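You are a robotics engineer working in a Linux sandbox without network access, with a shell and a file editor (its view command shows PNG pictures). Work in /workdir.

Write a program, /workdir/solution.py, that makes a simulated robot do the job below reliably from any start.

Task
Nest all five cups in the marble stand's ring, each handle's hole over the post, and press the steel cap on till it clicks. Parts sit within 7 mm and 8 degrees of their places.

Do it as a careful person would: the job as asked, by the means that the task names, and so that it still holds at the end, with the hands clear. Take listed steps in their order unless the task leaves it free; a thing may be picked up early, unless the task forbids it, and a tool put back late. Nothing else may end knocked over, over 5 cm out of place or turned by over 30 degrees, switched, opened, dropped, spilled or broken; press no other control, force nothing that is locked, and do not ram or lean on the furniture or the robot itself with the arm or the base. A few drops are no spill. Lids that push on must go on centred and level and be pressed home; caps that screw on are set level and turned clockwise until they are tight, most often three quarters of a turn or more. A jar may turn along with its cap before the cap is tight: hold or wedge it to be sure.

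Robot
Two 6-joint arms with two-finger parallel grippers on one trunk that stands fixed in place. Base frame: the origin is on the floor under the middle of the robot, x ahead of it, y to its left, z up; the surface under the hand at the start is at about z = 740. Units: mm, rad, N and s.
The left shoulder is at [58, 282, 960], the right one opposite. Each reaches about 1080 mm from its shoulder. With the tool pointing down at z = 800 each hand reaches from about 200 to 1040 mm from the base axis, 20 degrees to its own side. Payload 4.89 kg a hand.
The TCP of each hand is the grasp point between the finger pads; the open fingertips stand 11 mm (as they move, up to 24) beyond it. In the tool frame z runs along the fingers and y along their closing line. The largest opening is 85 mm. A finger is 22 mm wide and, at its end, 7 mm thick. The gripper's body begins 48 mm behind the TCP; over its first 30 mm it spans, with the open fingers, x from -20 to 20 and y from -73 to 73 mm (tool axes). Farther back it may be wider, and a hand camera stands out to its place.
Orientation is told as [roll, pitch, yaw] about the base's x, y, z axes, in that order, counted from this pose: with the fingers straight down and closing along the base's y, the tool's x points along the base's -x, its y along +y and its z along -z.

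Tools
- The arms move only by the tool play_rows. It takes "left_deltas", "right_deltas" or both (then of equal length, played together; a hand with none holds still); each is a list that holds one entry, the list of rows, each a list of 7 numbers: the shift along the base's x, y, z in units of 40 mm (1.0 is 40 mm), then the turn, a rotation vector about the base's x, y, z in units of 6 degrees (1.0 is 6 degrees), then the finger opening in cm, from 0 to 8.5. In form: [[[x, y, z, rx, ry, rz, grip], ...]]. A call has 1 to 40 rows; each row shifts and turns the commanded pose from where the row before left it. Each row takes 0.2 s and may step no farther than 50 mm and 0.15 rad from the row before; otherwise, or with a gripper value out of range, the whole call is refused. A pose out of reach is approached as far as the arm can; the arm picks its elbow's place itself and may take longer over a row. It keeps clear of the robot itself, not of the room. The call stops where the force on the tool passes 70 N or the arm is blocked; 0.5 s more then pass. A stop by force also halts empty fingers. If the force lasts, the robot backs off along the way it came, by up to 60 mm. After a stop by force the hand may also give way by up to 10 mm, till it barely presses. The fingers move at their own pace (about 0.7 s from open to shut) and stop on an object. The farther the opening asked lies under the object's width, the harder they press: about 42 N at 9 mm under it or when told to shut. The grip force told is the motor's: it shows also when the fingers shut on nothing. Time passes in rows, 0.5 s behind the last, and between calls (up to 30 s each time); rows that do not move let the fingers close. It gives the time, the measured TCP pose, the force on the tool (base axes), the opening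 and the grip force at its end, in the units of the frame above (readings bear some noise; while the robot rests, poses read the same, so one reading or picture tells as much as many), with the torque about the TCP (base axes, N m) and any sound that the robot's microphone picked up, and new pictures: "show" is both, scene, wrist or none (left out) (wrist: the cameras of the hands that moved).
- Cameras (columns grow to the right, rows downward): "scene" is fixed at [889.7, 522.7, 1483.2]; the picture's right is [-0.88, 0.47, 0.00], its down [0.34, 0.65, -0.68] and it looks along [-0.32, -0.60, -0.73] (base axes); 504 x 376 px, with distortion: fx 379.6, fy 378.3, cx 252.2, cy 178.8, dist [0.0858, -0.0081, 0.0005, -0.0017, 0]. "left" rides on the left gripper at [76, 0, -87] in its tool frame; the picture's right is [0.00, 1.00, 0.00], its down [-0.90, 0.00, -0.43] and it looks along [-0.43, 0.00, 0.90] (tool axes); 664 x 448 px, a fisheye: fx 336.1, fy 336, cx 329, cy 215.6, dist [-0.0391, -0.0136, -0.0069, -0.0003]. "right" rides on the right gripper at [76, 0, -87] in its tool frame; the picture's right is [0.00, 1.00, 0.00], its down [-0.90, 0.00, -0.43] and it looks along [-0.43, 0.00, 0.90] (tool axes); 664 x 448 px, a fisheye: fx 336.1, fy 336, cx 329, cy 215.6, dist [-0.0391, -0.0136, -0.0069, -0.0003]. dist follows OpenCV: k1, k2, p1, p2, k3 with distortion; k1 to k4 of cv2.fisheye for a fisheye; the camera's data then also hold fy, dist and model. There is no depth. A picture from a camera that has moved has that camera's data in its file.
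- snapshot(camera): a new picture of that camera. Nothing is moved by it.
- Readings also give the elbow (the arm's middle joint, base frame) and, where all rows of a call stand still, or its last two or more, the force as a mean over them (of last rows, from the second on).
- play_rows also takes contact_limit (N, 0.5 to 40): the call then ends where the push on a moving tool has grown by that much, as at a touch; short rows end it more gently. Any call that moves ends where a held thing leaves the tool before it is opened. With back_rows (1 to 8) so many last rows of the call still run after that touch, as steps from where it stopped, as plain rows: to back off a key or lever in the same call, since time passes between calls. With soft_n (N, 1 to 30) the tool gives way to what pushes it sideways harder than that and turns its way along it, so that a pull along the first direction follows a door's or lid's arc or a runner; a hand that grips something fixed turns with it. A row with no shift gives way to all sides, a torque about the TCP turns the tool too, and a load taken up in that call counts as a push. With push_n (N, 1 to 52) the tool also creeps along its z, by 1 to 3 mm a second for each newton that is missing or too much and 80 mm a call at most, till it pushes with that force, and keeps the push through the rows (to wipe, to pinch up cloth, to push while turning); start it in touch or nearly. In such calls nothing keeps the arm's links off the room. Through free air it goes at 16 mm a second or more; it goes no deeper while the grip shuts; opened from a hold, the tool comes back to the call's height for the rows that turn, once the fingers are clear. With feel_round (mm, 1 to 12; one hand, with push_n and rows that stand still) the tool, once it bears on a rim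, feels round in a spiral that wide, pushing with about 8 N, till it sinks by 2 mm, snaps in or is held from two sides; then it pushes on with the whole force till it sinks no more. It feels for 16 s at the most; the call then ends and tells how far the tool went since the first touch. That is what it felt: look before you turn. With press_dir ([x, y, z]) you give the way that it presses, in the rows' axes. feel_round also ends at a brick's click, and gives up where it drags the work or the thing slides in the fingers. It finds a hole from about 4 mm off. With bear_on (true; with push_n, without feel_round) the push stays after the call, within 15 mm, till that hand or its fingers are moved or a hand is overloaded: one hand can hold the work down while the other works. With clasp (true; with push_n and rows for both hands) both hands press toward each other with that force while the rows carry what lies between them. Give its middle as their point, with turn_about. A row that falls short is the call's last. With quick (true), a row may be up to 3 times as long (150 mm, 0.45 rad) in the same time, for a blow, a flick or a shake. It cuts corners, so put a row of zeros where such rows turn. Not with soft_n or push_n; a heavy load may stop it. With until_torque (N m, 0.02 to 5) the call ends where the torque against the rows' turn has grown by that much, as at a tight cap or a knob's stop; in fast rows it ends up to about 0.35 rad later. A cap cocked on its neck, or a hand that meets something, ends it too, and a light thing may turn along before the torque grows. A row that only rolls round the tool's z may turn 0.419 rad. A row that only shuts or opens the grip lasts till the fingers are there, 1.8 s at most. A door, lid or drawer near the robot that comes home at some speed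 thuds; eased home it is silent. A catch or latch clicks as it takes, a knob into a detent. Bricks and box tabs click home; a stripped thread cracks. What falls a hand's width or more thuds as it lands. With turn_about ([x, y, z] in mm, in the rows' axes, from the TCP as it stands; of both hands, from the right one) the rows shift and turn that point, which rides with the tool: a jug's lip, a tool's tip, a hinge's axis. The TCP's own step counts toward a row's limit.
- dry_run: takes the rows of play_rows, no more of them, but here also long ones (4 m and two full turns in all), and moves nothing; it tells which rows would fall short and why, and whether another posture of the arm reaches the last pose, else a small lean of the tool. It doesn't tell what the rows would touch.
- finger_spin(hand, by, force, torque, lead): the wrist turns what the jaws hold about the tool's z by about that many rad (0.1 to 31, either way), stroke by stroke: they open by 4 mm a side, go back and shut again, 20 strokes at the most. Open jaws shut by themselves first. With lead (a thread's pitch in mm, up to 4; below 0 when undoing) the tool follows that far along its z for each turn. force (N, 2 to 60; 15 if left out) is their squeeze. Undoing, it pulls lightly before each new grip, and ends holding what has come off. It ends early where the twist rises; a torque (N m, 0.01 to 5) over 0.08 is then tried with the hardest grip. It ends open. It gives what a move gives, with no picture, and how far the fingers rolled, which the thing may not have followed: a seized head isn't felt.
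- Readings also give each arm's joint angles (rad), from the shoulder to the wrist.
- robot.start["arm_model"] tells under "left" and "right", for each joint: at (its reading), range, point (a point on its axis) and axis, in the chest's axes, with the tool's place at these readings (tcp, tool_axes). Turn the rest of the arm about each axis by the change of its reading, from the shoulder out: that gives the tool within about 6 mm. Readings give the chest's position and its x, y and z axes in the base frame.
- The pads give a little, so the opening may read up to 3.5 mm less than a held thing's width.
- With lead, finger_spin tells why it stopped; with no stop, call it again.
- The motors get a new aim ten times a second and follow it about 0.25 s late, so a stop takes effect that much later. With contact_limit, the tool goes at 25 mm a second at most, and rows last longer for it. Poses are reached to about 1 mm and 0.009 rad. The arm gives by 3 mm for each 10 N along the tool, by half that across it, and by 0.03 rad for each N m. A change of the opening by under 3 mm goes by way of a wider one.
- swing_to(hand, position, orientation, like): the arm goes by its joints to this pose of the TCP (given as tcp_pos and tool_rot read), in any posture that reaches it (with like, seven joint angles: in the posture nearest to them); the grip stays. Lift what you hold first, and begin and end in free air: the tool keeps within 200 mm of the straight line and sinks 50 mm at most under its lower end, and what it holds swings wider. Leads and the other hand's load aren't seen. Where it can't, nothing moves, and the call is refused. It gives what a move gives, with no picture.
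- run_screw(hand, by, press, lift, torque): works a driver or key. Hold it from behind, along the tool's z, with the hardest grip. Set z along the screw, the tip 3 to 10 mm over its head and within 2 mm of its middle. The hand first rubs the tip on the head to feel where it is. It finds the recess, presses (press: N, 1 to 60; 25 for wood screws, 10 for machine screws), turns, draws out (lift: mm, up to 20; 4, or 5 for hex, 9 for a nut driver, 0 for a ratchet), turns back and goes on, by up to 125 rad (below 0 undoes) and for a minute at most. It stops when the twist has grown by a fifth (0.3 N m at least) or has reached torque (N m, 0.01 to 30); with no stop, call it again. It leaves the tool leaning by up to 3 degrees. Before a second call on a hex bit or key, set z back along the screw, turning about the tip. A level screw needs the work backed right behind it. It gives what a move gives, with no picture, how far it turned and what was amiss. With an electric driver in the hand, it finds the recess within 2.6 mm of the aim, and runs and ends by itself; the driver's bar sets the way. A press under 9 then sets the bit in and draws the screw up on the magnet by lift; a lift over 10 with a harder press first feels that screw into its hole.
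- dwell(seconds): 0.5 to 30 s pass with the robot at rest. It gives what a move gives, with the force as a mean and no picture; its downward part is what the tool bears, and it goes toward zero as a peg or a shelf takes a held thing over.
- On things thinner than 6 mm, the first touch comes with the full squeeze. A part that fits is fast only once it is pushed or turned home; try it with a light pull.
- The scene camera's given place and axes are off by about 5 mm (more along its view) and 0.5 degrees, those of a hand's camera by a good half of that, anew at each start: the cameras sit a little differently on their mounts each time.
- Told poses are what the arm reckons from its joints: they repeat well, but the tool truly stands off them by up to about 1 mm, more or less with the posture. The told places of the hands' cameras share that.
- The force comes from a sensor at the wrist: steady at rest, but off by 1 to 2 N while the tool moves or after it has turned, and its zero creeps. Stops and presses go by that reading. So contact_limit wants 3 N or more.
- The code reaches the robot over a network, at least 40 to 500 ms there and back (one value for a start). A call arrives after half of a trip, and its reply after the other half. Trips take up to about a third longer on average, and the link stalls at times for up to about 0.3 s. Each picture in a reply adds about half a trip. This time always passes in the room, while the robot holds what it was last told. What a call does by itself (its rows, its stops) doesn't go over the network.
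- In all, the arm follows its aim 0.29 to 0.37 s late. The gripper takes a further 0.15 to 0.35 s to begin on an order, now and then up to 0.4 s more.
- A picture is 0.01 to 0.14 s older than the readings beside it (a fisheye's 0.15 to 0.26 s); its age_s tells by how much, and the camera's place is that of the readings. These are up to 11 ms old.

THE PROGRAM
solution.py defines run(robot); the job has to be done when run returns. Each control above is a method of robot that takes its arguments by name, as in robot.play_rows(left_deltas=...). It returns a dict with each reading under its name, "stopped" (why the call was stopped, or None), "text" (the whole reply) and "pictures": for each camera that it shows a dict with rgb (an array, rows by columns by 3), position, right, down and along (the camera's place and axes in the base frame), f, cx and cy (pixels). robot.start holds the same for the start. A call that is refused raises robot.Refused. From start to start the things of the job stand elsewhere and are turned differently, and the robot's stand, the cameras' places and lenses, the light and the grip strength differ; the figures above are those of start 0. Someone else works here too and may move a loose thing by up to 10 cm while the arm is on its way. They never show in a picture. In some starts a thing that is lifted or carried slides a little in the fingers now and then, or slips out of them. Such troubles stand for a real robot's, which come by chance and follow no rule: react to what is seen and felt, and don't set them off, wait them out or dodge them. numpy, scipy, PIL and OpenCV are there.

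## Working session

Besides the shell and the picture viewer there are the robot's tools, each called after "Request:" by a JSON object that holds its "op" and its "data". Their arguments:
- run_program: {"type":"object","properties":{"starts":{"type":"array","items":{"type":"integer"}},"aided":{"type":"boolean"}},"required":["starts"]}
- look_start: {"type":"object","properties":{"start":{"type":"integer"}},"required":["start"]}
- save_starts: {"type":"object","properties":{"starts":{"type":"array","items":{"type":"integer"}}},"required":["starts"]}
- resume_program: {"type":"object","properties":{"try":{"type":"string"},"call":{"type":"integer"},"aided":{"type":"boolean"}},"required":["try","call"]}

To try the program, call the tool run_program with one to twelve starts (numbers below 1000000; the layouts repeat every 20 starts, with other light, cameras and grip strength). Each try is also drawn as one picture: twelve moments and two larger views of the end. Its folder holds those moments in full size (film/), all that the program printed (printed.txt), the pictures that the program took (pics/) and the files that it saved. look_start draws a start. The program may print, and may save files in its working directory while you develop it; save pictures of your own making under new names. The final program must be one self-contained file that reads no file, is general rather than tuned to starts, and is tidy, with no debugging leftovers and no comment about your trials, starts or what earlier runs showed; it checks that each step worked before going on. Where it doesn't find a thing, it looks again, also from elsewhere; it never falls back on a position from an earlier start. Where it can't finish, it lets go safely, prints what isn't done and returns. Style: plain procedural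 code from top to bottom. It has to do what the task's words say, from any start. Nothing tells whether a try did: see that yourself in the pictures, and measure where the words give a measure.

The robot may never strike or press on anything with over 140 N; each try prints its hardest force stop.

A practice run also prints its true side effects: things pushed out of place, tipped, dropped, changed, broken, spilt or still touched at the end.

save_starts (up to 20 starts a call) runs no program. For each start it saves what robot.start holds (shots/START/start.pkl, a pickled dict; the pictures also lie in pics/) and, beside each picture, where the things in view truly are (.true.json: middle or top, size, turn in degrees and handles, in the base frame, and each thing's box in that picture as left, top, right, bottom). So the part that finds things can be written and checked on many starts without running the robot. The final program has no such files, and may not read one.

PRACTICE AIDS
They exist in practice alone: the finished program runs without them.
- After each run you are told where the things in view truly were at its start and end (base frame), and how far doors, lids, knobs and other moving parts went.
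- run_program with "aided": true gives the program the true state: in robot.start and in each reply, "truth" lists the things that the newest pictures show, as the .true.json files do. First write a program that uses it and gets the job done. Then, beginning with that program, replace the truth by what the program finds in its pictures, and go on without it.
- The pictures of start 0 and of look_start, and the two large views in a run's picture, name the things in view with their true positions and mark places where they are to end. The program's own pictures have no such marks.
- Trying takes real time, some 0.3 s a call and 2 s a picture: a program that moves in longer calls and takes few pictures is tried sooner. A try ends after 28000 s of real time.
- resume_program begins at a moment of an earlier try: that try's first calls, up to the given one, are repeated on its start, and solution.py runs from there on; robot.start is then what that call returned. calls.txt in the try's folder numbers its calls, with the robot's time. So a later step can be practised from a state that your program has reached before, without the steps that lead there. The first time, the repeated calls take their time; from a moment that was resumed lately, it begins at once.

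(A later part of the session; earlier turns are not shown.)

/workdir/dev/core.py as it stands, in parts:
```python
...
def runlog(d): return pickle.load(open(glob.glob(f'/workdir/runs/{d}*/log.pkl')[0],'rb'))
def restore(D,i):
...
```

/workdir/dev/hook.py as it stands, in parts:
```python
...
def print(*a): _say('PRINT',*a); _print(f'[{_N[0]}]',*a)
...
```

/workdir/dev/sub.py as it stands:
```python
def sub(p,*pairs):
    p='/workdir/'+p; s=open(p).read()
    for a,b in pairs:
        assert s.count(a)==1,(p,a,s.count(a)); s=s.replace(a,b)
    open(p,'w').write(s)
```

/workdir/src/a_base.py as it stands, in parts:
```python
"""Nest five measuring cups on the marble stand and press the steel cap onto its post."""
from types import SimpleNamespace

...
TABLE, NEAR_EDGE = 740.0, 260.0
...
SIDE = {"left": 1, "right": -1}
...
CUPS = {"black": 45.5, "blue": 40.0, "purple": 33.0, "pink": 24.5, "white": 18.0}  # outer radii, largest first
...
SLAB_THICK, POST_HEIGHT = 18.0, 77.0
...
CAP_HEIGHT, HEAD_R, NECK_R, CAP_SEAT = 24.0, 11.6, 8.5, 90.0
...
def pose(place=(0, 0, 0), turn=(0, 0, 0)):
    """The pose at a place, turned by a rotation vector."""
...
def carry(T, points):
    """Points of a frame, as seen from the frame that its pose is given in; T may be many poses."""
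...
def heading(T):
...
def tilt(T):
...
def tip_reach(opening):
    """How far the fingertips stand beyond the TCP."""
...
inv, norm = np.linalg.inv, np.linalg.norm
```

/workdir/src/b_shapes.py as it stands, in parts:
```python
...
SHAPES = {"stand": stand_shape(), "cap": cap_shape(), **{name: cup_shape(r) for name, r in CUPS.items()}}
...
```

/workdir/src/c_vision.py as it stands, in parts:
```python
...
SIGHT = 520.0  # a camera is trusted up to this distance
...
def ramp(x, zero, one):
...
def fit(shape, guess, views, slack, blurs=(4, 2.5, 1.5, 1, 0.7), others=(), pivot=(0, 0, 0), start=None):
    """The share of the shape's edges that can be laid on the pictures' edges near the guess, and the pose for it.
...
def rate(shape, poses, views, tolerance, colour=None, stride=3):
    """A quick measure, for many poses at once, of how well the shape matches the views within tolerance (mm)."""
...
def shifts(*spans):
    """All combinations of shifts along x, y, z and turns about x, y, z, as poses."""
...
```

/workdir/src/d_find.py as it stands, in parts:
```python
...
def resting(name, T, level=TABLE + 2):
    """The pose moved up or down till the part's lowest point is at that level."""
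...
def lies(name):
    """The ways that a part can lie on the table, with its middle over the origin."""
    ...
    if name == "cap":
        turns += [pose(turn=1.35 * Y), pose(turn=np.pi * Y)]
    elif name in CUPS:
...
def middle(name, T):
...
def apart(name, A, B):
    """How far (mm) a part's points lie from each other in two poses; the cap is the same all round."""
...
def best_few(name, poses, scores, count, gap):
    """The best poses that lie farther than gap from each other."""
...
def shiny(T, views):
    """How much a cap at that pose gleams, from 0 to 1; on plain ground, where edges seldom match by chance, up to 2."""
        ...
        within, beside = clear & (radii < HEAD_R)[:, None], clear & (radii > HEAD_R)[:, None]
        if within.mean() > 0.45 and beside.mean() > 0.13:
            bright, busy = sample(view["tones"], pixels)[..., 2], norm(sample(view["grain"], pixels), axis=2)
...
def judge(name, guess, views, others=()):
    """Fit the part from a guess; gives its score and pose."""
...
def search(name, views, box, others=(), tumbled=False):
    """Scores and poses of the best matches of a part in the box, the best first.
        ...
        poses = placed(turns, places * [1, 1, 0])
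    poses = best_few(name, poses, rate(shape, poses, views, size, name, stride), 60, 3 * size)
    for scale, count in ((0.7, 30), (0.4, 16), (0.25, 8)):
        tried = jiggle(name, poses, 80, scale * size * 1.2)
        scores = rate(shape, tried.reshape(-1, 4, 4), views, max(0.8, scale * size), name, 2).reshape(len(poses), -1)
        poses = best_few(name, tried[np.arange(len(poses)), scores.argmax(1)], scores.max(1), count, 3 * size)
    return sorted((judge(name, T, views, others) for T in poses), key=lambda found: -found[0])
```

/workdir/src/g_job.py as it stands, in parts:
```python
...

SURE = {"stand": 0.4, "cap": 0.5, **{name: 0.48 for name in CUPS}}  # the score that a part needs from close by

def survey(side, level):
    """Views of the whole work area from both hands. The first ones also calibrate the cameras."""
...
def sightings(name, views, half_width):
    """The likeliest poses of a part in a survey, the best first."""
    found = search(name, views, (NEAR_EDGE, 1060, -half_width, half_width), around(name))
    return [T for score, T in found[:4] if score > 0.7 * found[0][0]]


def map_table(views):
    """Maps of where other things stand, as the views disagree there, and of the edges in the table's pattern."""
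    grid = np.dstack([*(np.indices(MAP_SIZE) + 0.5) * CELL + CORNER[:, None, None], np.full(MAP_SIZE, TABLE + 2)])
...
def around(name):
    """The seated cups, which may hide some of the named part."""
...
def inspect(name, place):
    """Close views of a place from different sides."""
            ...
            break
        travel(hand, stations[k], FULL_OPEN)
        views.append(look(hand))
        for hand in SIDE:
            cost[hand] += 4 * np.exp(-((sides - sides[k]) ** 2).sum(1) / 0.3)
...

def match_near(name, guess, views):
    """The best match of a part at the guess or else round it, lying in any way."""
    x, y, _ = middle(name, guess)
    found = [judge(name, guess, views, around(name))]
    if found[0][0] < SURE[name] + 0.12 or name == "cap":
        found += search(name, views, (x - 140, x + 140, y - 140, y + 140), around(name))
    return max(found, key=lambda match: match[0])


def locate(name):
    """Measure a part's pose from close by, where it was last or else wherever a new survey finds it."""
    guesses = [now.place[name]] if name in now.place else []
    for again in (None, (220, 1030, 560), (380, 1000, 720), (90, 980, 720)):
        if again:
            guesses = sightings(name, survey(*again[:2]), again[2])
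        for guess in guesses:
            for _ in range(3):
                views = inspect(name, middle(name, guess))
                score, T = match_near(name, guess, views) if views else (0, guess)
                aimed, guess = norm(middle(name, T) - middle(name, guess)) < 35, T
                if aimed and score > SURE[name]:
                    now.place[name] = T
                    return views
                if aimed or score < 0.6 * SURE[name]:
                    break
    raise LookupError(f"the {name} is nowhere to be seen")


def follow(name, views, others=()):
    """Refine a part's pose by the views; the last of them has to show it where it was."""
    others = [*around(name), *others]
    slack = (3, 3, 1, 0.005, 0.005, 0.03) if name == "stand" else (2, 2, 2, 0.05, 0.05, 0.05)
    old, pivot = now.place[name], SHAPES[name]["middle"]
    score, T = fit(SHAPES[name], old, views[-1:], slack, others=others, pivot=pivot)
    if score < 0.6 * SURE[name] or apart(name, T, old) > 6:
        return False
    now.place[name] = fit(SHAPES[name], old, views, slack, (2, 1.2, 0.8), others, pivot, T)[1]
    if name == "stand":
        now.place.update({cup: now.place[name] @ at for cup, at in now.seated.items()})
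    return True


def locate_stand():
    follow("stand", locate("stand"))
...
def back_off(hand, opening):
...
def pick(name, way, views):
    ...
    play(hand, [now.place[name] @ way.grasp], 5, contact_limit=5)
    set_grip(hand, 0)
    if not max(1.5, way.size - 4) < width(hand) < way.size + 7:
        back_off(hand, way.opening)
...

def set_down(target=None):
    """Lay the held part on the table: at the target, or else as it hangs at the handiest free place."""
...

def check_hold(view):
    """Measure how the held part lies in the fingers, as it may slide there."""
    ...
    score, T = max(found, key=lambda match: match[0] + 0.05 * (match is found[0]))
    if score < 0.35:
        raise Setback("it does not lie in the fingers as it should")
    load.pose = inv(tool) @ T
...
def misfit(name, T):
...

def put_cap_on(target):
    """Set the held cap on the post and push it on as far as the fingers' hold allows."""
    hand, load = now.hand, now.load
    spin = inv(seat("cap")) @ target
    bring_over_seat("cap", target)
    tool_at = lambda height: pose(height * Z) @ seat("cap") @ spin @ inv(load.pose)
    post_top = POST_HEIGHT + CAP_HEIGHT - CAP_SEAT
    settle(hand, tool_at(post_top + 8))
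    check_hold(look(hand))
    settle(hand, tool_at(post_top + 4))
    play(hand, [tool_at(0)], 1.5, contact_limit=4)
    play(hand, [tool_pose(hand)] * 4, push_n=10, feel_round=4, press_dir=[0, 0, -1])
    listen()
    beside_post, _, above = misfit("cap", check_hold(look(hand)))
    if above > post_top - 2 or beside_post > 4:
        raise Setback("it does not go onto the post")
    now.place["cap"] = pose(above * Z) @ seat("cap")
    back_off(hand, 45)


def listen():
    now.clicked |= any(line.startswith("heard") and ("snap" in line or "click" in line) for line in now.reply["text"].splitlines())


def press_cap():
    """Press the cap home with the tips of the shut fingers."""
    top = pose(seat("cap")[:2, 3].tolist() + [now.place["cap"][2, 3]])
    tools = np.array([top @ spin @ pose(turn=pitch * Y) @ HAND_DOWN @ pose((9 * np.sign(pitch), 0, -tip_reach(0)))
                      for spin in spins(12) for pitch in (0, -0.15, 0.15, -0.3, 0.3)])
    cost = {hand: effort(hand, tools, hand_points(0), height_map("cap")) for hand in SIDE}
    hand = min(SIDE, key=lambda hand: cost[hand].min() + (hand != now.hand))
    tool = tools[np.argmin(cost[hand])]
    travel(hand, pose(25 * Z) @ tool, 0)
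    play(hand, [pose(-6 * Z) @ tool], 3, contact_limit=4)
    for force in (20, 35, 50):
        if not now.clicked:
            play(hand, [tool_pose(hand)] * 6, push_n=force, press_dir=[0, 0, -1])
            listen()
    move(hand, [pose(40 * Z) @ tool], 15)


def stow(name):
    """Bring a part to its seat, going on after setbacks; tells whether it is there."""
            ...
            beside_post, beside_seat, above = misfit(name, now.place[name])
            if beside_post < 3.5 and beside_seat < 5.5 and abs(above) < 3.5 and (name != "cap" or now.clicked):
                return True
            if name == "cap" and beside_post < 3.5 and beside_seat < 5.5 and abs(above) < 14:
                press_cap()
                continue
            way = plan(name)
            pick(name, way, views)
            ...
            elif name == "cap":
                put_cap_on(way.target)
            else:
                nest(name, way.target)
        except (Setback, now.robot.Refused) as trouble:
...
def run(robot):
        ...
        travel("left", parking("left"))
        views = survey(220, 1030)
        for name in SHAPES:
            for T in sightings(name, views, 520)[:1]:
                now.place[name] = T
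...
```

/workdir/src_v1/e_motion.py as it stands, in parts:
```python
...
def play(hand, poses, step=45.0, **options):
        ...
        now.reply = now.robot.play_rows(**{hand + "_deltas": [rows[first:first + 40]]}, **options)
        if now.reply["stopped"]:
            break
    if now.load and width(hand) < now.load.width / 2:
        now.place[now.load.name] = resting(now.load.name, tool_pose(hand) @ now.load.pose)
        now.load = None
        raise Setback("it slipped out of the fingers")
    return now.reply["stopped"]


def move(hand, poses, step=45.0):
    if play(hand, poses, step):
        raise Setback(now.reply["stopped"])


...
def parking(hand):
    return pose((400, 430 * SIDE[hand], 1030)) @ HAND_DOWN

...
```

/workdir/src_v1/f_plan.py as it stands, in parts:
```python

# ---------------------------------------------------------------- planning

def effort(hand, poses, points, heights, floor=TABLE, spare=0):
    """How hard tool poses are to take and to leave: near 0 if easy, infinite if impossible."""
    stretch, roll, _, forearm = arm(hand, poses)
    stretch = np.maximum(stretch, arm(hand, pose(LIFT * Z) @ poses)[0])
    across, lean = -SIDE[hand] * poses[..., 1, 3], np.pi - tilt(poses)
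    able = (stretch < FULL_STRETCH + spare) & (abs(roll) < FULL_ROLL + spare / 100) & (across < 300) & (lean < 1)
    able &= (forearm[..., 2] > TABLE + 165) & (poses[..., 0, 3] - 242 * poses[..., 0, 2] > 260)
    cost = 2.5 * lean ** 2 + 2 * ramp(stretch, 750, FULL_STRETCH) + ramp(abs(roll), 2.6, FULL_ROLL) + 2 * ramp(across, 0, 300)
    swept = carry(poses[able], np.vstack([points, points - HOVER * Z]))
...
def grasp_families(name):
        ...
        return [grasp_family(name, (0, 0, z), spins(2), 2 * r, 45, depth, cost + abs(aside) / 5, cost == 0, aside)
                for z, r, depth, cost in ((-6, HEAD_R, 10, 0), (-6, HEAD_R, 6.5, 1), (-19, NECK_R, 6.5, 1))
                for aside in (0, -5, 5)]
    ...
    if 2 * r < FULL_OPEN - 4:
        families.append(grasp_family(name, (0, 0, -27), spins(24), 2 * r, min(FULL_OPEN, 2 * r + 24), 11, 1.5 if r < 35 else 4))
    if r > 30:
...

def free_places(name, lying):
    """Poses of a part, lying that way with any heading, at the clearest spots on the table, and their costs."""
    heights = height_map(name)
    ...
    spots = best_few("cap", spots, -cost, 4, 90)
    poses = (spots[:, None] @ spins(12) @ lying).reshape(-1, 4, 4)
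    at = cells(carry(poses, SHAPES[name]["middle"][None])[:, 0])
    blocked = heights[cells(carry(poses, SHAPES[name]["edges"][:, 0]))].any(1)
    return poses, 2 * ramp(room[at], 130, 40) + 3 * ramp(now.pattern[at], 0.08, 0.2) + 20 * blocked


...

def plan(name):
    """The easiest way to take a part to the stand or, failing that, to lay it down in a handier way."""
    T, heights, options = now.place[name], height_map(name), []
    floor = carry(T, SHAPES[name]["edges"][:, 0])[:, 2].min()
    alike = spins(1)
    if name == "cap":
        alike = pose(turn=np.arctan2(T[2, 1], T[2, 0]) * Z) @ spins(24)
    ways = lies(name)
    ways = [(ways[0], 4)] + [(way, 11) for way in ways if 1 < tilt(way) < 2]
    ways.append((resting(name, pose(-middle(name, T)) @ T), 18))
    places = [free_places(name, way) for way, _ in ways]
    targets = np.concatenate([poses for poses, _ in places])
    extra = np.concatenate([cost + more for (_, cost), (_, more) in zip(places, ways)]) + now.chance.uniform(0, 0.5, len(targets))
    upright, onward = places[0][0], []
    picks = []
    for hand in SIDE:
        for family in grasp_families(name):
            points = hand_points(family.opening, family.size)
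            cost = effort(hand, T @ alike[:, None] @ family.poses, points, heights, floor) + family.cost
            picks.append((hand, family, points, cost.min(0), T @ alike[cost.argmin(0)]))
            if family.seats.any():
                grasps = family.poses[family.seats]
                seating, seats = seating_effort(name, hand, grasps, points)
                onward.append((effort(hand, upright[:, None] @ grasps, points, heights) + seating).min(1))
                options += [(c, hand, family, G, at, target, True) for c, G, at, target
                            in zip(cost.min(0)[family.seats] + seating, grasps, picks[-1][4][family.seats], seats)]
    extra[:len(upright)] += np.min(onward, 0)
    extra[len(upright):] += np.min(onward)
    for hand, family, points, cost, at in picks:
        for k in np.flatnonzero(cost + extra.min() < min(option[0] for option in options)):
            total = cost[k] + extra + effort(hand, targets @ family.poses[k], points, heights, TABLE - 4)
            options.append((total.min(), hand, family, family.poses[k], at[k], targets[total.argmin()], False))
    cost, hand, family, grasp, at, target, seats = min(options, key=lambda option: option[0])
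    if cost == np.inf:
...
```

```bash
cd /workdir; cat > /tmp/p3.py <<'E'
exec(open('/workdir/dev/sub.py').read())
sub('src/d_find.py',
('''name, stride), 60, 3 * size)
    for scale, count in ((0.7, 30), (0.4, 16), (0.25, 8)):
''','''name, stride), 200 if name == "cap" else 60, 3 * size)
    for scale, count in ((0.7, 40), (0.4, 20), (0.25, 12)):
'''),
('''        poses = best_few(name, tried[np.arange(len(poses)), scores.argmax(1)], scores.max(1), count, 3 * size)
''','''        poses = tried[np.arange(len(poses)), scores.argmax(1)]
        poses = best_few(name, poses, scores.max(1) * [shiny(T, views) if name == "cap" else 1 for T in poses], count, 3 * size)
'''),
('''        if within.mean() > 0.45 and''','''        if norm(q) < SIGHT and within.mean() > 0.45 and'''))
E
python /tmp/p3.py; time OMP_NUM_THREADS=1 OPENBLAS_NUM_THREADS=1 python dev/t37.py | cut -c1-75 | awk '{printf "%-66s", $0; if (NR%2==0) print ""}'
```

```text
007_start40 t0 11s 0.63* 0.56* 0.43* 0.41* 0.39* 0.39*            007_start42 t0 10s 0.67* 0.52 0.50 0.50 0.50* 0.48                
007_start43 t0 9s 0.64* 0.64* 0.61* 0.47 0.45+ 0.45               007_start46 t0 9s 0.80* 0.72* 0.61* 0.57* 0.52 0.49*              
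007_start47 t0 8s 0.84* 0.82* 0.57* 0.51* 0.47* 0.47*             007_start48 t0 9s 0.77* 0.56* 0.53* 0.51* 0.51+ 0.50              
007_start51 t0 9s 0.87* 0.73* 0.58* 0.55* 0.53* 0.50*             007_start52 t0 9s 0.65* 0.65* 0.55* 0.51* 0.48* 0.44*             
007_start53 t0 9s 0.83* 0.73* 0.70* 0.49* 0.48* 0.48*             007_start56 t0 9s 0.78* 0.68* 0.58+ 0.58* 0.55* 0.44              
007_start57 t78 9s 0.69* 0.60* 0.51* 0.48 0.45 0.42               007_start58 t0 9s 0.77* 0.70* 0.58 0.56* 0.53* 0.53*              
013_start61 0 y220 t0 8s 0.71* 0.63* 0.56 0.52 0.51 0.50*         013_start61 72 y380 t0 8s 0.67* 0.62+ 0.59* 0.57+ 0.55+ 0.53*     
013_start61 81 y91 t0 8s 0.82* 0.82* 0.72* 0.72* 0.57* 0.57*      013_start62 0 y220 t0 8s 0.70* 0.60* 0.48 0.47 0.46* 0.43         
013_start62 29 y380 t0 9s 0.67* 0.47* 0.44* 0.41 0.40 0.39        013_start62 284 y220 t90 9s 0.65* 0.60* 0.56* 0.53* 0.52* 0.51*   
013_start62 305 y380 t90 9s 0.52* 0.49+ 0.48* 0.47* 0.41 0.40*    013_start62 350 y89 t90 9s 0.86* 0.69* 0.66* 0.65* 0.62* 0.62*    
013_start63 0 y220 t0 9s 0.82* 0.67* 0.64* 0.64* 0.55* 0.45*      013_start65 0 y220 t0 9s 0.86* 0.66* 0.62* 0.60* 0.55* 0.47*      
013_start65 96 y379 t0 9s 0.68* 0.67* 0.60* 0.59* 0.52* 0.51*     013_start66 0 y220 t0 8s 0.73* 0.70* 0.54 0.46* 0.46* 0.45+       
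013_start66 73 y379 t0 9s 0.87* 0.86* 0.69* 0.56* 0.53* 0.46*     013_start66 88 y90 t0 9s 0.78* 0.77* 0.76* 0.74* 0.72* 0.69*      
013_start67 0 y220 t0 8s 0.76* 0.75* 0.48* 0.46* 0.44* 0.42       013_start67 84 y380 t0 8s 0.82* 0.80* 0.62* 0.62* 0.59* 0.57*     
013_start67 96 y90 t0 8s 0.69* 0.65* 0.65* 0.64* 0.54* 0.49+      013_start68 0 y220 t0 8s 0.96* 0.77* 0.76* 0.73* 0.69+ 0.65*      
013_start68 92 y380 t0 8s 0.72+ 0.67* 0.66* 0.60* 0.44+ 0.44+     013_start71 0 y220 t0 8s 0.85* 0.73* 0.56* 0.56* 0.47* 0.45*      
013_start71 83 y380 t0 9s 0.60* 0.59* 0.58* 0.55* 0.43* 0.43+     013_start71 92 y90 t0 9s 0.76* 0.56* 0.51* 0.50* 0.49* 0.46*      
013_start77 0 y220 t78 8s 0.58 0.56 0.55* 0.45 0.44 0.43          013_start77 87 y380 t78 8s 0.43* 0.37 0.32 0.31 0.29+ 0.29        
013_start77 105 y90 t78 8s 0.75* 0.63* 0.50* 0.48* 0.46+ 0.41*    013_start80 0 y220 t0 9s 0.74* 0.58* 0.47* 0.43* 0.40* 0.39*      
013_start80 80 y379 t0 8s 0.74* 0.73* 0.60* 0.58* 0.57* 0.57*     
real	2m53.628s
user	5m12.248s
sys	0m24.140s
```

```bash
cd /workdir; cat > /tmp/p4.py <<'E'
exec(open('/workdir/dev/sub.py').read())
sub('src/a_base.py',('from types import','from contextlib import suppress\nfrom types import'))
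sub('src/e_motion.py',
('''        if now.reply["stopped"]:
            break
    if now.load and width(hand) < now.load.width / 2:
        now.place[now.load.name] = resting(now.load.name, tool_pose(hand) @ now.load.pose)
        now.load = None
        raise Setback("it slipped out of the fingers")
    return now.reply["stopped"]


def move(hand, poses, step=45.0):
    if play(hand, poses, step):
        raise Setback(now.reply["stopped"])
''','''        listen()
        if now.reply["stopped"]:
            break
    if now.load and (width(hand) < now.load.width / 2 or lost()):
        now.place[now.load.name] = resting(now.load.name, tool_pose(hand) @ now.load.pose)
        now.load = None
        raise Setback("it slipped out of the fingers")
    return now.reply["stopped"]


def listen():
    """Keep track of whether the cap has clicked home or popped off again."""
    for line in now.reply["text"].splitlines():
        if line.startswith("heard"):
            now.clicked = "pop" not in line and (now.clicked or "snap" in line or "click" in line)


def lost():
    return "left the tool" in (now.reply["stopped"] or "")


def move(hand, poses, step=45.0):
    """Play a move that has to run to its end; a late word of an earlier slip does not count."""
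    if play(hand, poses, step) and (not lost() or play(hand, poses, step)):
        raise Setback(now.reply["stopped"])
'''),
('(400, 430 * SIDE[hand], 1030)','(300, 620 * SIDE[hand], 1060)'))
sub('src/f_plan.py',
('''    able &= (forearm[..., 2] > TABLE + 165) & (poses[..., 0, 3] - 242 * poses[..., 0, 2] > 260)
''','''    able &= (forearm[..., 2] > TABLE + 165) & (poses[..., 0, 3] - 242 * poses[..., 0, 2] > 260) & (stretch > 210)
    able &= norm(forearm[..., :2] - (60, -350 * SIDE[hand]), axis=-1) > 290
'''))
s=open('/workdir/src/f_plan.py').read()
s=s[:s.index('def plan(')]+'''def plan(name):
    """The easiest way to take a part to the stand, if need be by laying it down in handier ways first."""
    T, heights, holds = now.place[name], height_map(name), []
    floor = carry(T, SHAPES[name]["edges"][:, 0])[:, 2].min()
    alike = T @ (pose(turn=np.arctan2(T[2, 1], T[2, 0]) * Z) @ spins(24) if name == "cap" else spins(1))
    for hand in SIDE:
        for hold in grasp_families(name):
            hold.hand, hold.points = hand, hand_points(hold.opening, hold.size)
            taking = effort(hand, alike[:, None] @ hold.poses, hold.points, heights, floor) + hold.cost
            hold.taking, hold.at = taking.min(0), alike[taking.argmin(0)]
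            hold.onward, hold.targets = np.full(len(hold.poses), np.inf), hold.poses.copy()
            if hold.seats.any():
                hold.onward[hold.seats], hold.targets[hold.seats] = seating_effort(name, hand, hold.poses[hold.seats], hold.points)
            holds.append(hold)
    easiest = lambda hold: (hold.taking + hold.onward).min()
    ways = lies(name)
    for lying in (ways[:1], [way for way in ways if 1 < tilt(way) < 2], [resting(name, pose(-middle(name, T)) @ T)]):
        if min(map(easiest, holds)) < RELAY:
            break
        spots, cost = free_places(name, lying)
        efforts = [effort(hold.hand, spots[:, None] @ hold.poses, hold.points, heights) for hold in holds]
        cost += RELAY + np.min([(there + hold.cost + hold.onward).min(1) for there, hold in zip(efforts, holds)], 0)
        for there, hold in zip(efforts, holds):
            total = there + cost[:, None]
            better = total.min(0) < hold.onward
            hold.onward[better], hold.targets[better], hold.seats[better] = total.min(0)[better], spots[total.argmin(0)][better], False
    hold = min(holds, key=easiest)
    if easiest(hold) == np.inf:
        raise Setback("there is no way to take it")
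    k = np.argmin(hold.taking + hold.onward)
    return SimpleNamespace(hand=hold.hand, size=hold.size, opening=hold.opening, grasp=hold.poses[k], at=hold.at[k],
                           target=hold.targets[k], seats=hold.seats[k], cost=easiest(hold))
'''
open('/workdir/src/f_plan.py','w').write(s)
sub('src/f_plan.py',
('''# ---------------------------------------------------------------- planning

''','''# ---------------------------------------------------------------- planning

RELAY = 4.0  # the effort of laying a part down and taking it anew


'''),
('''def free_places(name, lying):
    """Poses of a part, lying that way with any heading,''','''def free_places(name, lying):
    """Poses of a part, lying in those ways with any heading,'''),
('''    poses = (spots[:, None] @ spins(12) @ lying).reshape(-1, 4, 4)
''','''    poses = np.concatenate([spots[:, None] @ spins(12) @ way for way in lying]).reshape(-1, 4, 4)
'''),
('''    return poses, 2 * ramp(room[at], 130, 40) + 3 * ramp(now.pattern[at], 0.08, 0.2) + 20 * blocked
''','''    cost = 2 * ramp(room[at], 130, 40) + 3 * ramp(now.pattern[at], 0.08, 0.2) + 20 * blocked
    return poses, cost + now.chance.uniform(0, 0.5, len(poses))
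'''))
sub('src/g_job.py',
('''SURE = {"stand": 0.4, "cap": 0.5, **{name: 0.48 for name in CUPS}}''','''SURE = {"stand": 0.4, "cap": 0.44, **{name: 0.47 for name in CUPS}}'''),
('''    return [T for score, T in found[:4] if score > 0.7 * found[0][0]]
''','''    kept = []
    for score, T in found:
        if score > 0.6 * found[0][0] and all(norm(middle(name, T) - middle(name, other)) > 30 for other in kept):
            kept.append(T)
    return kept[:3]
'''),
('''        travel(hand, stations[k], FULL_OPEN)
        views.append(look(hand))
''','''        with suppress(Setback):
            travel(hand, stations[k], FULL_OPEN)
            views.append(look(hand))
'''))
s=open('/workdir/src/g_job.py').read()
s=s[:s.index('def match_near')]+'''def match_near(name, guess, views):
    """The best match of a part at the guess or its seat or else round the guess, lying in any way."""
    centre, others = middle(name, guess), around(name)
    box = np.add(centre[[0, 0, 1, 1]], (-140, 140, -140, 140))
    nearness = lambda match: match[0] * (1 - 0.25 * ramp(norm((middle(name, match[1]) - centre)[:2]), 30, 120))
    found = [judge(name, guess, views, others)]
    if name != "stand" and norm((middle(name, seat(name)) - centre)[:2]) < 140:
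        found.append(judge(name, seat(name), views, others))
    if max(map(nearness, found)) < SURE[name] + 0.12 or name == "cap":
        found += search(name, views, box, others)
    if max(map(nearness, found)) < SURE[name] and name != "stand":
        found += search(name, views, box + (30, -30, 30, -30), others, tumbled=True)
    return max(found, key=nearness)


def locate(name):
    """Measure a part's pose from close by, where it was last or else wherever a new survey finds it."""
    last = [now.place[name]] if name in now.place else []
    for sure, again in ((1, None), (0.95, (220, 1030, 560)), (0.9, (380, 1000, 720)), (0.85, (90, 980, 720))):
        for guess in (sightings(name, survey(*again[:2]), again[2]) if again else []) + last:
            for _ in range(3):
                views = inspect(name, middle(name, guess))
                score, T = match_near(name, guess, views) if views else (0, guess)
                aimed, guess = norm(middle(name, T) - middle(name, guess)) < 35, T
                if aimed and score > sure * SURE[name]:
                    now.place[name] = T
                    if again:
                        now.clutter = np.minimum(now.clutter, map_table(now.overview)[0])
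                    return views
                if aimed or score < 0.7 * SURE[name]:
                    break
    raise LookupError(f"the {name} is nowhere to be seen")


def follow(name, views, others=()):
    """Refine a part's pose by the views; the last of them has to show it where it was."""
    shape, old, others = SHAPES[name], now.place[name], [*around(name), *others]
    slack = (3, 3, 1, 0.005, 0.005, 0.03) if name == "stand" else (2, 2, 2, 0.05, 0.05, 0.05)
    starts = [old]
    if name == "stand":
        near = old @ shifts(np.arange(-6, 7, 1.5), np.arange(-6, 7, 1.5), [0], [0], [0], np.arange(-0.06, 0.07, 0.02))
        starts += list(best_few(name, near, rate(shape, near, views[-1:], 1), 2, 3))
    found = [fit(shape, start, views[-1:], slack, others=others, pivot=shape["middle"]) for start in starts]
    score, T = max(found, key=lambda match: match[0])
    if score < (0.18 if name == "cap" else 0.3) or apart(name, T, old) > (12 if name == "stand" else 6):
        return False
    now.place[name] = fit(shape, T if name == "stand" else old, views, slack, (2, 1.2, 0.8), others, shape["middle"], T)[1]
    if name == "stand":
        now.place.update({cup: now.place[name] @ at for cup, at in now.seated.items()})
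    return True


'''+s[s.index('def locate_stand'):]
s=s[:s.index('def set_down')]+'''def let_go():
    """Lower the held part till it touches, and leave it there."""
    hand, load = now.hand, now.load
    play(hand, [resting(load.name, tool_pose(hand) @ load.pose, TABLE - 8) @ inv(load.pose)], 3, contact_limit=4)
    now.place[load.name] = resting(load.name, tool_pose(hand) @ load.pose)
    back_off(hand, load.opening)


def set_down(target=None):
    """Lay the held part on the table: at the target, or else as it hangs at the handiest free place."""
    hand, load = now.hand, now.load
    if target is None:
        hanging = tool_pose(hand) @ load.pose
        move(hand, [pose(max(0, TABLE + 125 - hanging[2, 3]) * Z) @ tool_pose(hand)], 15)
        targets, cost = free_places(load.name, [lies(load.name)[0], resting(load.name, pose(-middle(load.name, hanging)) @ hanging)])
        cost += effort(hand, targets @ inv(load.pose), hand_points(load.opening, load.width), height_map(load.name), TABLE - 10)
        target = targets[np.argmin(cost + 4 * tilt(targets))]
    travel(hand, pose(45 * Z) @ target @ inv(load.pose))
    let_go()


'''+s[s.index('def check_hold'):]
s=s[:s.index('def put_cap_on')]+'''def put_cap_on(target):
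    """Slide the held cap down the post as far as it goes with a light touch."""
    hand, load, now.clicked = now.hand, now.load, False
    spin = inv(seat("cap")) @ target
    bring_over_seat("cap", target)
    tool_at = lambda height: pose(height * Z) @ seat("cap") @ spin @ inv(load.pose)
    post_top = POST_HEIGHT + CAP_HEIGHT - CAP_SEAT
    settle(hand, tool_at(post_top + 8))
    check_hold(look(hand))
    settle(hand, tool_at(post_top + 4))
    play(hand, [tool_at(-2)], 1.5, contact_limit=4)
    if tool_pose(hand)[2, 3] > tool_at(post_top - 3)[2, 3]:  # it stands on the post's rim
        play(hand, [tool_pose(hand)] * 4, push_n=10, feel_round=4, press_dir=[0, 0, -1])
    T = check_hold(look(hand))
    beside_post, _, above = misfit("cap", T)
    if above > post_top - 3 or beside_post > 6:
        now.sure_of_stand = False
        raise Setback("it does not go onto the post")
    now.place["cap"] = pose(T[:3, 3])
    back_off(hand, 45)


def press_cap():
    """Press the cap home with the tips of the shut fingers."""
    tools = np.array([pose(now.place["cap"][:3, 3]) @ spin @ pose(turn=pitch * Y) @ HAND_DOWN @ pose((9 * np.sign(pitch), 0, -tip_reach(0)))
                      for spin in spins(12) for pitch in (0, -0.15, 0.15, -0.3, 0.3)])
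    cost = {hand: effort(hand, tools, hand_points(0), height_map("cap")) + 0.2 * abs(arm(hand, tools)[1] - arm(hand, tool_pose(hand))[1])
            for hand in SIDE}
    hand = min(SIDE, key=lambda hand: cost[hand].min() + (hand != now.hand))
    tool = tools[np.argmin(cost[hand])]
    travel(hand, pose(25 * Z) @ tool, 0)
    set_grip(hand, 0)
    if play(hand, [pose(-12 * Z) @ tool], 3, contact_limit=4):
        for force in (15, 30, 50):
            if not now.clicked:
                play(hand, [tool_pose(hand)] * 6, push_n=force, press_dir=[0, 0, -1])
    move(hand, [pose(40 * Z) @ tool], 15)


'''+s[s.index('def stow'):]
open('/workdir/src/g_job.py','w').write(s)
sub('src/g_job.py',
('''    set_grip(hand, 0)
    if play(hand, [pose(-12''','''    if play(hand, [pose(-12'''),
('''    if score < 0.35:
''','''    if score < (0.25 if load.name == "cap" else 0.35):
'''),
('''            if beside_post < 3.5 and beside_seat < 5.5 and abs(above) < 3.5 and (name != "cap" or now.clicked):
                return True
            if name == "cap" and beside_post < 3.5 and beside_seat < 5.5 and abs(above) < 14:
                press_cap()
                continue
''','''            on_post = beside_post < 3.5 and beside_seat < 5.5
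            if on_post and abs(above) < 3.5 and (name != "cap" or now.clicked):
                return True
            if name == "cap" and on_post and above < 8:
                now.clicked = False
                press_cap()
                continue
'''),
('''                put_cap_on(way.target)
''','''                put_cap_on(way.target)
                press_cap()
'''),
('''        views = survey(220, 1030)
        for name in SHAPES:
            for T in sightings(name, views, 520)[:1]:''','''        now.overview = survey(220, 1030)
        for name in SHAPES:
            for T in sightings(name, now.overview, 520)[:1]:'''),
('map_table(views)\n        while','map_table(now.overview)\n        while'),
('''    for _ in range(3):
        try:
            if now.load:
                set_down()
            travel(now.hand, parking(now.hand), FULL_OPEN)
''','''    for release in (set_down, set_down, let_go):
        try:
            if now.load:
                release()
            travel(now.hand, parking(now.hand), FULL_OPEN)
'''))
E
python /tmp/p4.py; ./build.sh dev; cat dev/t23.py | head -30
```

```text
1231 solution.py
exec(open('dev/core.py').read())
ims=[]
for f in sorted(glob.glob('runs/007*/log.pkl')):
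    L,truth,M=load(f); vs=[l['view'] for l in L[:6]]
    vars(now).update(place={},seated={},chance=np.random.default_rng(0),wall=900)
    for n,t in truth.items(): now.place[n]=true_pose(t)
    for n,t in truth.items():
        if t['tilt']>20:
            now.place[n]=search(n,vs,(t['centre'][0]-80,t['centre'][0]+80,t['centre'][1]-80,t['centre'][1]+80))[0][1]
        now.wall=max(now.wall,carry(now.place[n],SHAPES[n]['edges'][:,0])[:,0].max()+50)
    now.clutter,now.pattern=map_table(vs)
    im=np.dstack([np.clip(now.pattern*5,0,1),np.clip((height_map()-740)/60,0,1),now.clutter>0])
    out=[]
    for n in [*CUPS,'cap']:
        t0=time.time(); r=plan(n)
        out.append(f"{n} {r.hand[0]} {'D' if r.seats else 'RELAY%d'%r.size} c{r.cost:.1f} {180-np.degrees(tilt(r.at@r.grasp)):.0f}/{180-np.degrees(tilt(r.target@r.grasp)):.0f} {time.time()-t0:.1f}s")
        if not r.seats: im[cells(carry(r.target,SHAPES[n]['edges'][:,0]))]=(1,1,1)
    print(f[-10:-8],' | '.join(out),flush=True)
    ims.append(im[::-1,::-1])
cv2.imwrite('pics/a.png',(np.vstack([np.hstack(ims[i:i+3]) for i in range(0,12,3)])*255).astype('uint8'))
```

```bash
cd /workdir; cat > dev/t40.py <<'E'
exec(open('/workdir/dev/core.py').read())
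from multiprocessing import Pool
def chain(n):
    s=''
    for k in range(5):
        t0=time.time()
        try: r=plan(n)
        except Setback as e: return s+' FAIL'
        s+=f" [{r.hand[0]}{r.size:.0f} c{r.cost:.1f} {180-np.degrees(tilt(r.at@r.grasp)):.0f}/{180-np.degrees(tilt(r.target@r.grasp)):.0f}"+('' if r.seats else f' t{np.degrees(tilt(r.target)):.0f} {time.time()-t0:.0f}s')+']'
        if r.seats: return s
        now.place[n]=r.target
    return s+' LOOP'
def job(a):
    run,n,w=a; D=runlog(run); restore(D,12); rng=np.random.default_rng(w+len(n)+int(run[-1]))
    for c in CUPS:
        if c==n: break
        now.place[c]=seat(c); now.seated[c]=inv(now.place['stand'])@seat(c)
    h=height_map(n)
    while True:
        T=pose((rng.uniform(400,920),rng.uniform(-330,330),0),rng.uniform(0,6.28)*Z)@lies(n)[w]
        if not cv2.dilate(h,np.ones((7,7)))[cells(carry(T,SHAPES[n]['edges'][:,0]))].any() and carry(T,SHAPES[n]['edges'][:,0])[:,0].max()<now.wall-40: break
    now.place[n]=T
    return f"{run[-2:]} {n} lie{w} {T[:2,3].round()} h{np.degrees(heading(T)):.0f}"+chain(n)
if __name__=='__main__':
    jobs=[(r,n,w) for r in ('013_start62','013_start65','013_start66') for n,ws in (('white',(2,3,4)),('pink',(2,4)),('purple',(3,4)),('blue',(2,)),('black',(3,4)),('cap',(1,2))) for w in ws]
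    with Pool(2) as P:
        for r in P.imap(job,jobs): print(r,flush=True)
E
time OMP_NUM_THREADS=1 OPENBLAS_NUM_THREADS=1 python dev/t40.py
```

```text
62 white lie2 [ 839. -122.] h-143 [r36 c14.4 5/5 t90 2s] [r36 c14.4 5/5 t90 1s] [r36 c14.4 5/5 t90 1s] [r36 c14.4 5/5 t90 1s] [r36 c14.4 5/5 t90 1s] LOOP
62 white lie3 [ 917. -182.] h-62 [r36 c14.3 9/9 t90 2s] [r36 c14.4 5/5 t90 1s] [r36 c14.4 5/5 t90 1s] [r36 c14.4 5/5 t90 1s] [r36 c14.3 5/5 t90 1s] LOOP
62 white lie4 [467.  -0.] h-144 [r36 c17.5 38/53 t90 1s] [r36 c14.4 5/5 t90 1s] [r36 c14.4 5/5 t90 1s] [r36 c14.4 5/5 t90 1s] [r36 c14.3 5/5 t90 1s] LOOP
62 pink lie2 [591. 331.] h115 [l49 c8.8 53/37 t0 1s] [l14 c0.0 0/0]
62 pink lie4 [ 897. -193.] h-62 [r49 c17.5 38/53 t90 1s] [r49 c8.9 38/52 t0 1s] [l14 c0.0 0/0]
62 purple lie3 [481. -19.] h-144 [r66 c8.6 45/45 t0 1s] [l14 c0.0 0/0]
62 purple lie4 [530. 295.] h68 [l66 c17.3 38/53 t90 2s] [l66 c8.7 45/45 t0 1s] [l14 c0.0 0/0]
62 blue lie2 [591. 331.] h115 [l3 c9.5 56/38 t0 2s] [l14 c0.0 0/0]
62 black lie3 [ 917. -182.] h-62 [r3 c16.0 23/23 t90 1s] [r3 c9.2 53/38 t0 1s] [l14 c0.0 0/0]
62 black lie4 [467.  -0.] h-144 FAIL
62 cap lie1 [675. -98.] h133 [r23 c7.6 25/52 t0 1s] [r23 c0.0 0/0]
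62 cap lie2 [725. 262.] h99 FAIL
65 white lie2 [552. 286.] h68 [l36 c15.5 5/5 t90 1s] [r36 c15.1 5/5 t90 1s] [r36 c15.2 5/5 t90 1s] [r36 c15.1 5/5 t90 1s] [r36 c15.1 5/5 t90 1s] LOOP
65 white lie3 [871. 243.] h-68 [l36 c15.2 5/5 t90 1s] [r36 c15.1 5/5 t90 1s] [r36 c15.1 5/5 t90 1s] [r36 c15.1 5/5 t90 1s] [r36 c15.0 5/5 t90 1s] LOOP
65 white lie4 [832. -92.] h-107 [r36 c23.5 0/0 t180 1s] [r36 c18.2 38/53 t90 1s] [r36 c15.1 5/5 t90 1s] [r36 c15.1 5/5 t90 1s] [r36 c15.0 5/5 t90 1s] LOOP
65 pink lie2 [453.  18.] h-144 [r49 c9.3 53/37 t0 1s] [l14 c0.6 15/15]
65 pink lie4 [850. 234.] h-68 [l49 c18.5 38/53 t90 1s] [r49 c9.5 53/37 t0 1s] [l14 c0.8 15/15]
65 purple lie3 [792. 120.] h168 [l66 c15.0 1/1 t90 1s] [r66 c9.2 45/45 t0 1s] [l14 c0.5 15/15]
65 purple lie4 [760. 208.] h124 [l66 c18.2 45/45 t90 2s] [r66 c9.3 38/52 t0 1s] [l14 c0.5 15/15]
65 blue lie2 [453.  18.] h-144 [r3 c9.8 53/38 t0 1s] [l14 c0.5 15/15]
65 black lie3 [ 544. -257.] h-19 [r3 c9.7 53/38 t0 1s] [l14 c0.5 15/15]
65 black lie4 [795. 279.] h124 FAIL
65 cap lie1 [ 846. -145.] h-143 [r23 c8.0 2/2 t77 1s] [l23 c3.9 55/22]
65 cap lie2 [ 897. -193.] h118 FAIL
66 white lie2 [ 528. -301.] h-19 [r36 c14.3 5/5 t90 1s] [r36 c14.3 5/5 t90 1s] [r36 c14.4 5/5 t90 1s] [r36 c14.3 5/5 t90 1s] [r36 c14.3 5/5 t90 1s] LOOP
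66 white lie3 [854. -99.] h-107 [r36 c14.4 5/5 t90 1s] [r36 c14.3 5/5 t90 1s] [r36 c14.4 5/5 t90 1s] [r36 c14.3 5/5 t90 1s] [r36 c14.3 5/5 t90 1s] LOOP
66 white lie4 [760. 208.] h124 [l36 c17.5 38/53 t90 1s] [l36 c14.3 5/5 t90 1s] [r36 c14.4 5/5 t90 1s] [r36 c14.3 5/5 t90 1s] [r36 c14.3 5/5 t90 1s] LOOP
66 pink lie2 [552. 286.] h68 [l49 c8.7 53/37 t0 1s] [l14 c0.0 0/0]
66 pink lie4 [832. -92.] h-107 [r49 c17.5 38/53 t90 1s] [l49 c8.7 38/52 t0 1s] [l14 c0.0 0/0]
66 purple lie3 [741. 196.] h124 [l66 c8.7 38/52 t0 1s] [l14 c0.0 0/0]
66 purple lie4 [581.  80.] h8 [l66 c17.2 45/45 t90 1s] [l66 c8.6 45/45 t0 1s] [l14 c0.0 0/0]
66 blue lie2 [552. 286.] h68 [l3 c9.7 53/38 t0 1s] [l14 c0.0 0/0]
66 black lie3 [ 682. -193.] h-126 [r3 c13.1 56/38 t0 1s] [r14 c0.0 0/0]
66 black lie4 [ 535. -197.] h14 FAIL
66 cap lie1 [751. 229.] h153 [l23 c7.6 25/52 t0 1s] [r23 c0.0 0/0]
66 cap lie2 [ 415. -232.] h154 FAIL
real	0m43.877s
user	1m14.904s
sys	0m10.810s
```

```bash
cd /workdir; cat > /tmp/p5.py <<'E'
exec(open('/workdir/dev/sub.py').read())
sub('src/f_plan.py',
('''((-6, HEAD_R, 10, 0), (-6, HEAD_R, 6.5, 1), (-19, NECK_R, 6.5, 1))''','''((-6, HEAD_R, 10, 0), (-6, HEAD_R, 6.5, 1), (-19, NECK_R, 6.5, 1), (-21, NECK_R, 4.5, 2))'''),
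('''min(FULL_OPEN, 2 * r + 24), 11, 1.5 if r < 35 else 4))''','''min(FULL_OPEN, 2 * r + 20), min(11, r - 11), 1.5 if r < 35 else 4))'''),
('''        efforts = [effort(hold.hand, spots[:, None] @ hold.poses, hold.points, heights) for hold in holds]
        cost += RELAY + np.min([(there + hold.cost + hold.onward).min(1) for there, hold in zip(efforts, holds)], 0)
        for there, hold in zip(efforts, holds):
            total = there + cost[:, None]
''','''        there = lambda hold, floor: effort(hold.hand, spots[:, None] @ hold.poses, hold.points, heights, floor)
        cost += RELAY + np.min([(there(hold, TABLE + 2) + hold.cost + hold.onward).min(1) for hold in holds], 0)
        for hold in holds:
            total = there(hold, TABLE - 2) + cost[:, None]
'''),
('''[:, 2].min()
    alike''','''[:, 2].min() - 0.5
    alike'''))
sub('src/d_find.py',('''[pose(turn=1.35 * Y), pose(turn=np.pi * Y)]''','''[pose(turn=lean * Y) for lean in (1.35, np.pi / 2, np.pi)]'''))
E
python /tmp/p5.py; sed -i "s/('cap',(1,2))/('cap',(1,2,3))/; s/('pink',(2,4)),('purple',(3,4)),('blue',(2,)),('black',(3,4))/('blue',(4,))/" dev/t40.py; time OMP_NUM_THREADS=1 OPENBLAS_NUM_THREADS=1 python dev/t40.py
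```

```text
62 white lie2 [ 839. -122.] h-143 [r36 c9.2 45/45 t0 2s] [l14 c0.1 0/0]
62 white lie3 [ 917. -182.] h-62 [r36 c14.3 9/9 t90 2s] [r36 c8.8 38/52 t0 1s] [r14 c0.1 0/0]
62 white lie4 [467.  -0.] h-144 [r36 c17.4 45/45 t90 2s] [l36 c8.7 38/52 t0 1s] [l14 c0.0 0/0]
62 blue lie4 [ 897. -193.] h-62 [r80 c21.0 38/55 t90 3s] [r3 c9.3 53/38 t0 3s] [l14 c0.0 0/0]
62 cap lie1 [675. -98.] h133 [r23 c7.3 40/38 t0 2s] [r23 c0.0 0/0]
62 cap lie2 [726. 254.] h-81 [l23 c8.1 0/13 t77 2s] [l23 c3.9 55/22]
62 cap lie3 [570. 322.] h-65 [l17 c18.4 52/38 t90 2s] [l23 c8.0 0/13 t77 2s] [l23 c3.8 55/22]
65 white lie2 [552. 286.] h68 [l36 c10.3 45/45 t0 1s] [r14 c0.9 22/22]
65 white lie3 [871. 243.] h-68 [l36 c15.2 5/5 t90 1s] [r36 c9.5 38/52 t0 1s] [l14 c0.8 15/15]
65 white lie4 [832. -92.] h-107 [r36 c23.4 0/0 t180 2s] [r36 c18.1 45/45 t90 2s] [r36 c9.5 38/52 t0 1s] [l14 c0.6 15/15]
65 blue lie4 [ 536. -279.] h-19 [r80 c20.9 45/45 t90 3s] [r3 c9.8 53/38 t0 3s] [l14 c0.5 15/15]
65 cap lie1 [ 846. -145.] h-143 [r23 c8.0 2/2 t77 2s] [l23 c3.8 55/22]
65 cap lie2 [ 901. -200.] h-62 [r23 c8.9 0/13 t77 2s] [l23 c3.8 55/22]
65 cap lie3 [467.  -0.] h36 [r17 c19.2 52/38 t90 2s] [r23 c8.2 0/13 t77 2s] [l23 c3.8 55/22]
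66 white lie2 [ 528. -301.] h-19 [r36 c8.9 38/52 t0 2s] [l14 c0.0 0/0]
66 white lie3 [854. -99.] h-107 [r36 c14.4 5/5 t90 1s] [l36 c8.9 38/52 t0 1s] [l14 c0.0 0/0]
66 white lie4 [760. 208.] h124 [l36 c17.5 45/46 t90 2s] [l36 c8.9 38/52 t0 1s] [l14 c0.0 0/0]
66 blue lie4 [ 664. -179.] h-126 [r80 c20.7 45/49 t90 3s] [r3 c9.3 53/38 t0 3s] [r14 c0.0 0/0]
66 cap lie1 [751. 229.] h153 [l23 c7.3 32/45 t0 2s] [r23 c0.0 0/0]
66 cap lie2 [ 422. -236.] h-26 [r23 c8.1 0/13 t77 2s] [r23 c3.8 55/22]
66 cap lie3 [530. 295.] h-112 [l17 c18.5 52/38 t90 2s] [l23 c8.2 0/13 t77 2s] [l23 c4.0 55/22]
real	0m37.519s
user	1m5.481s
sys	0m5.953s
```

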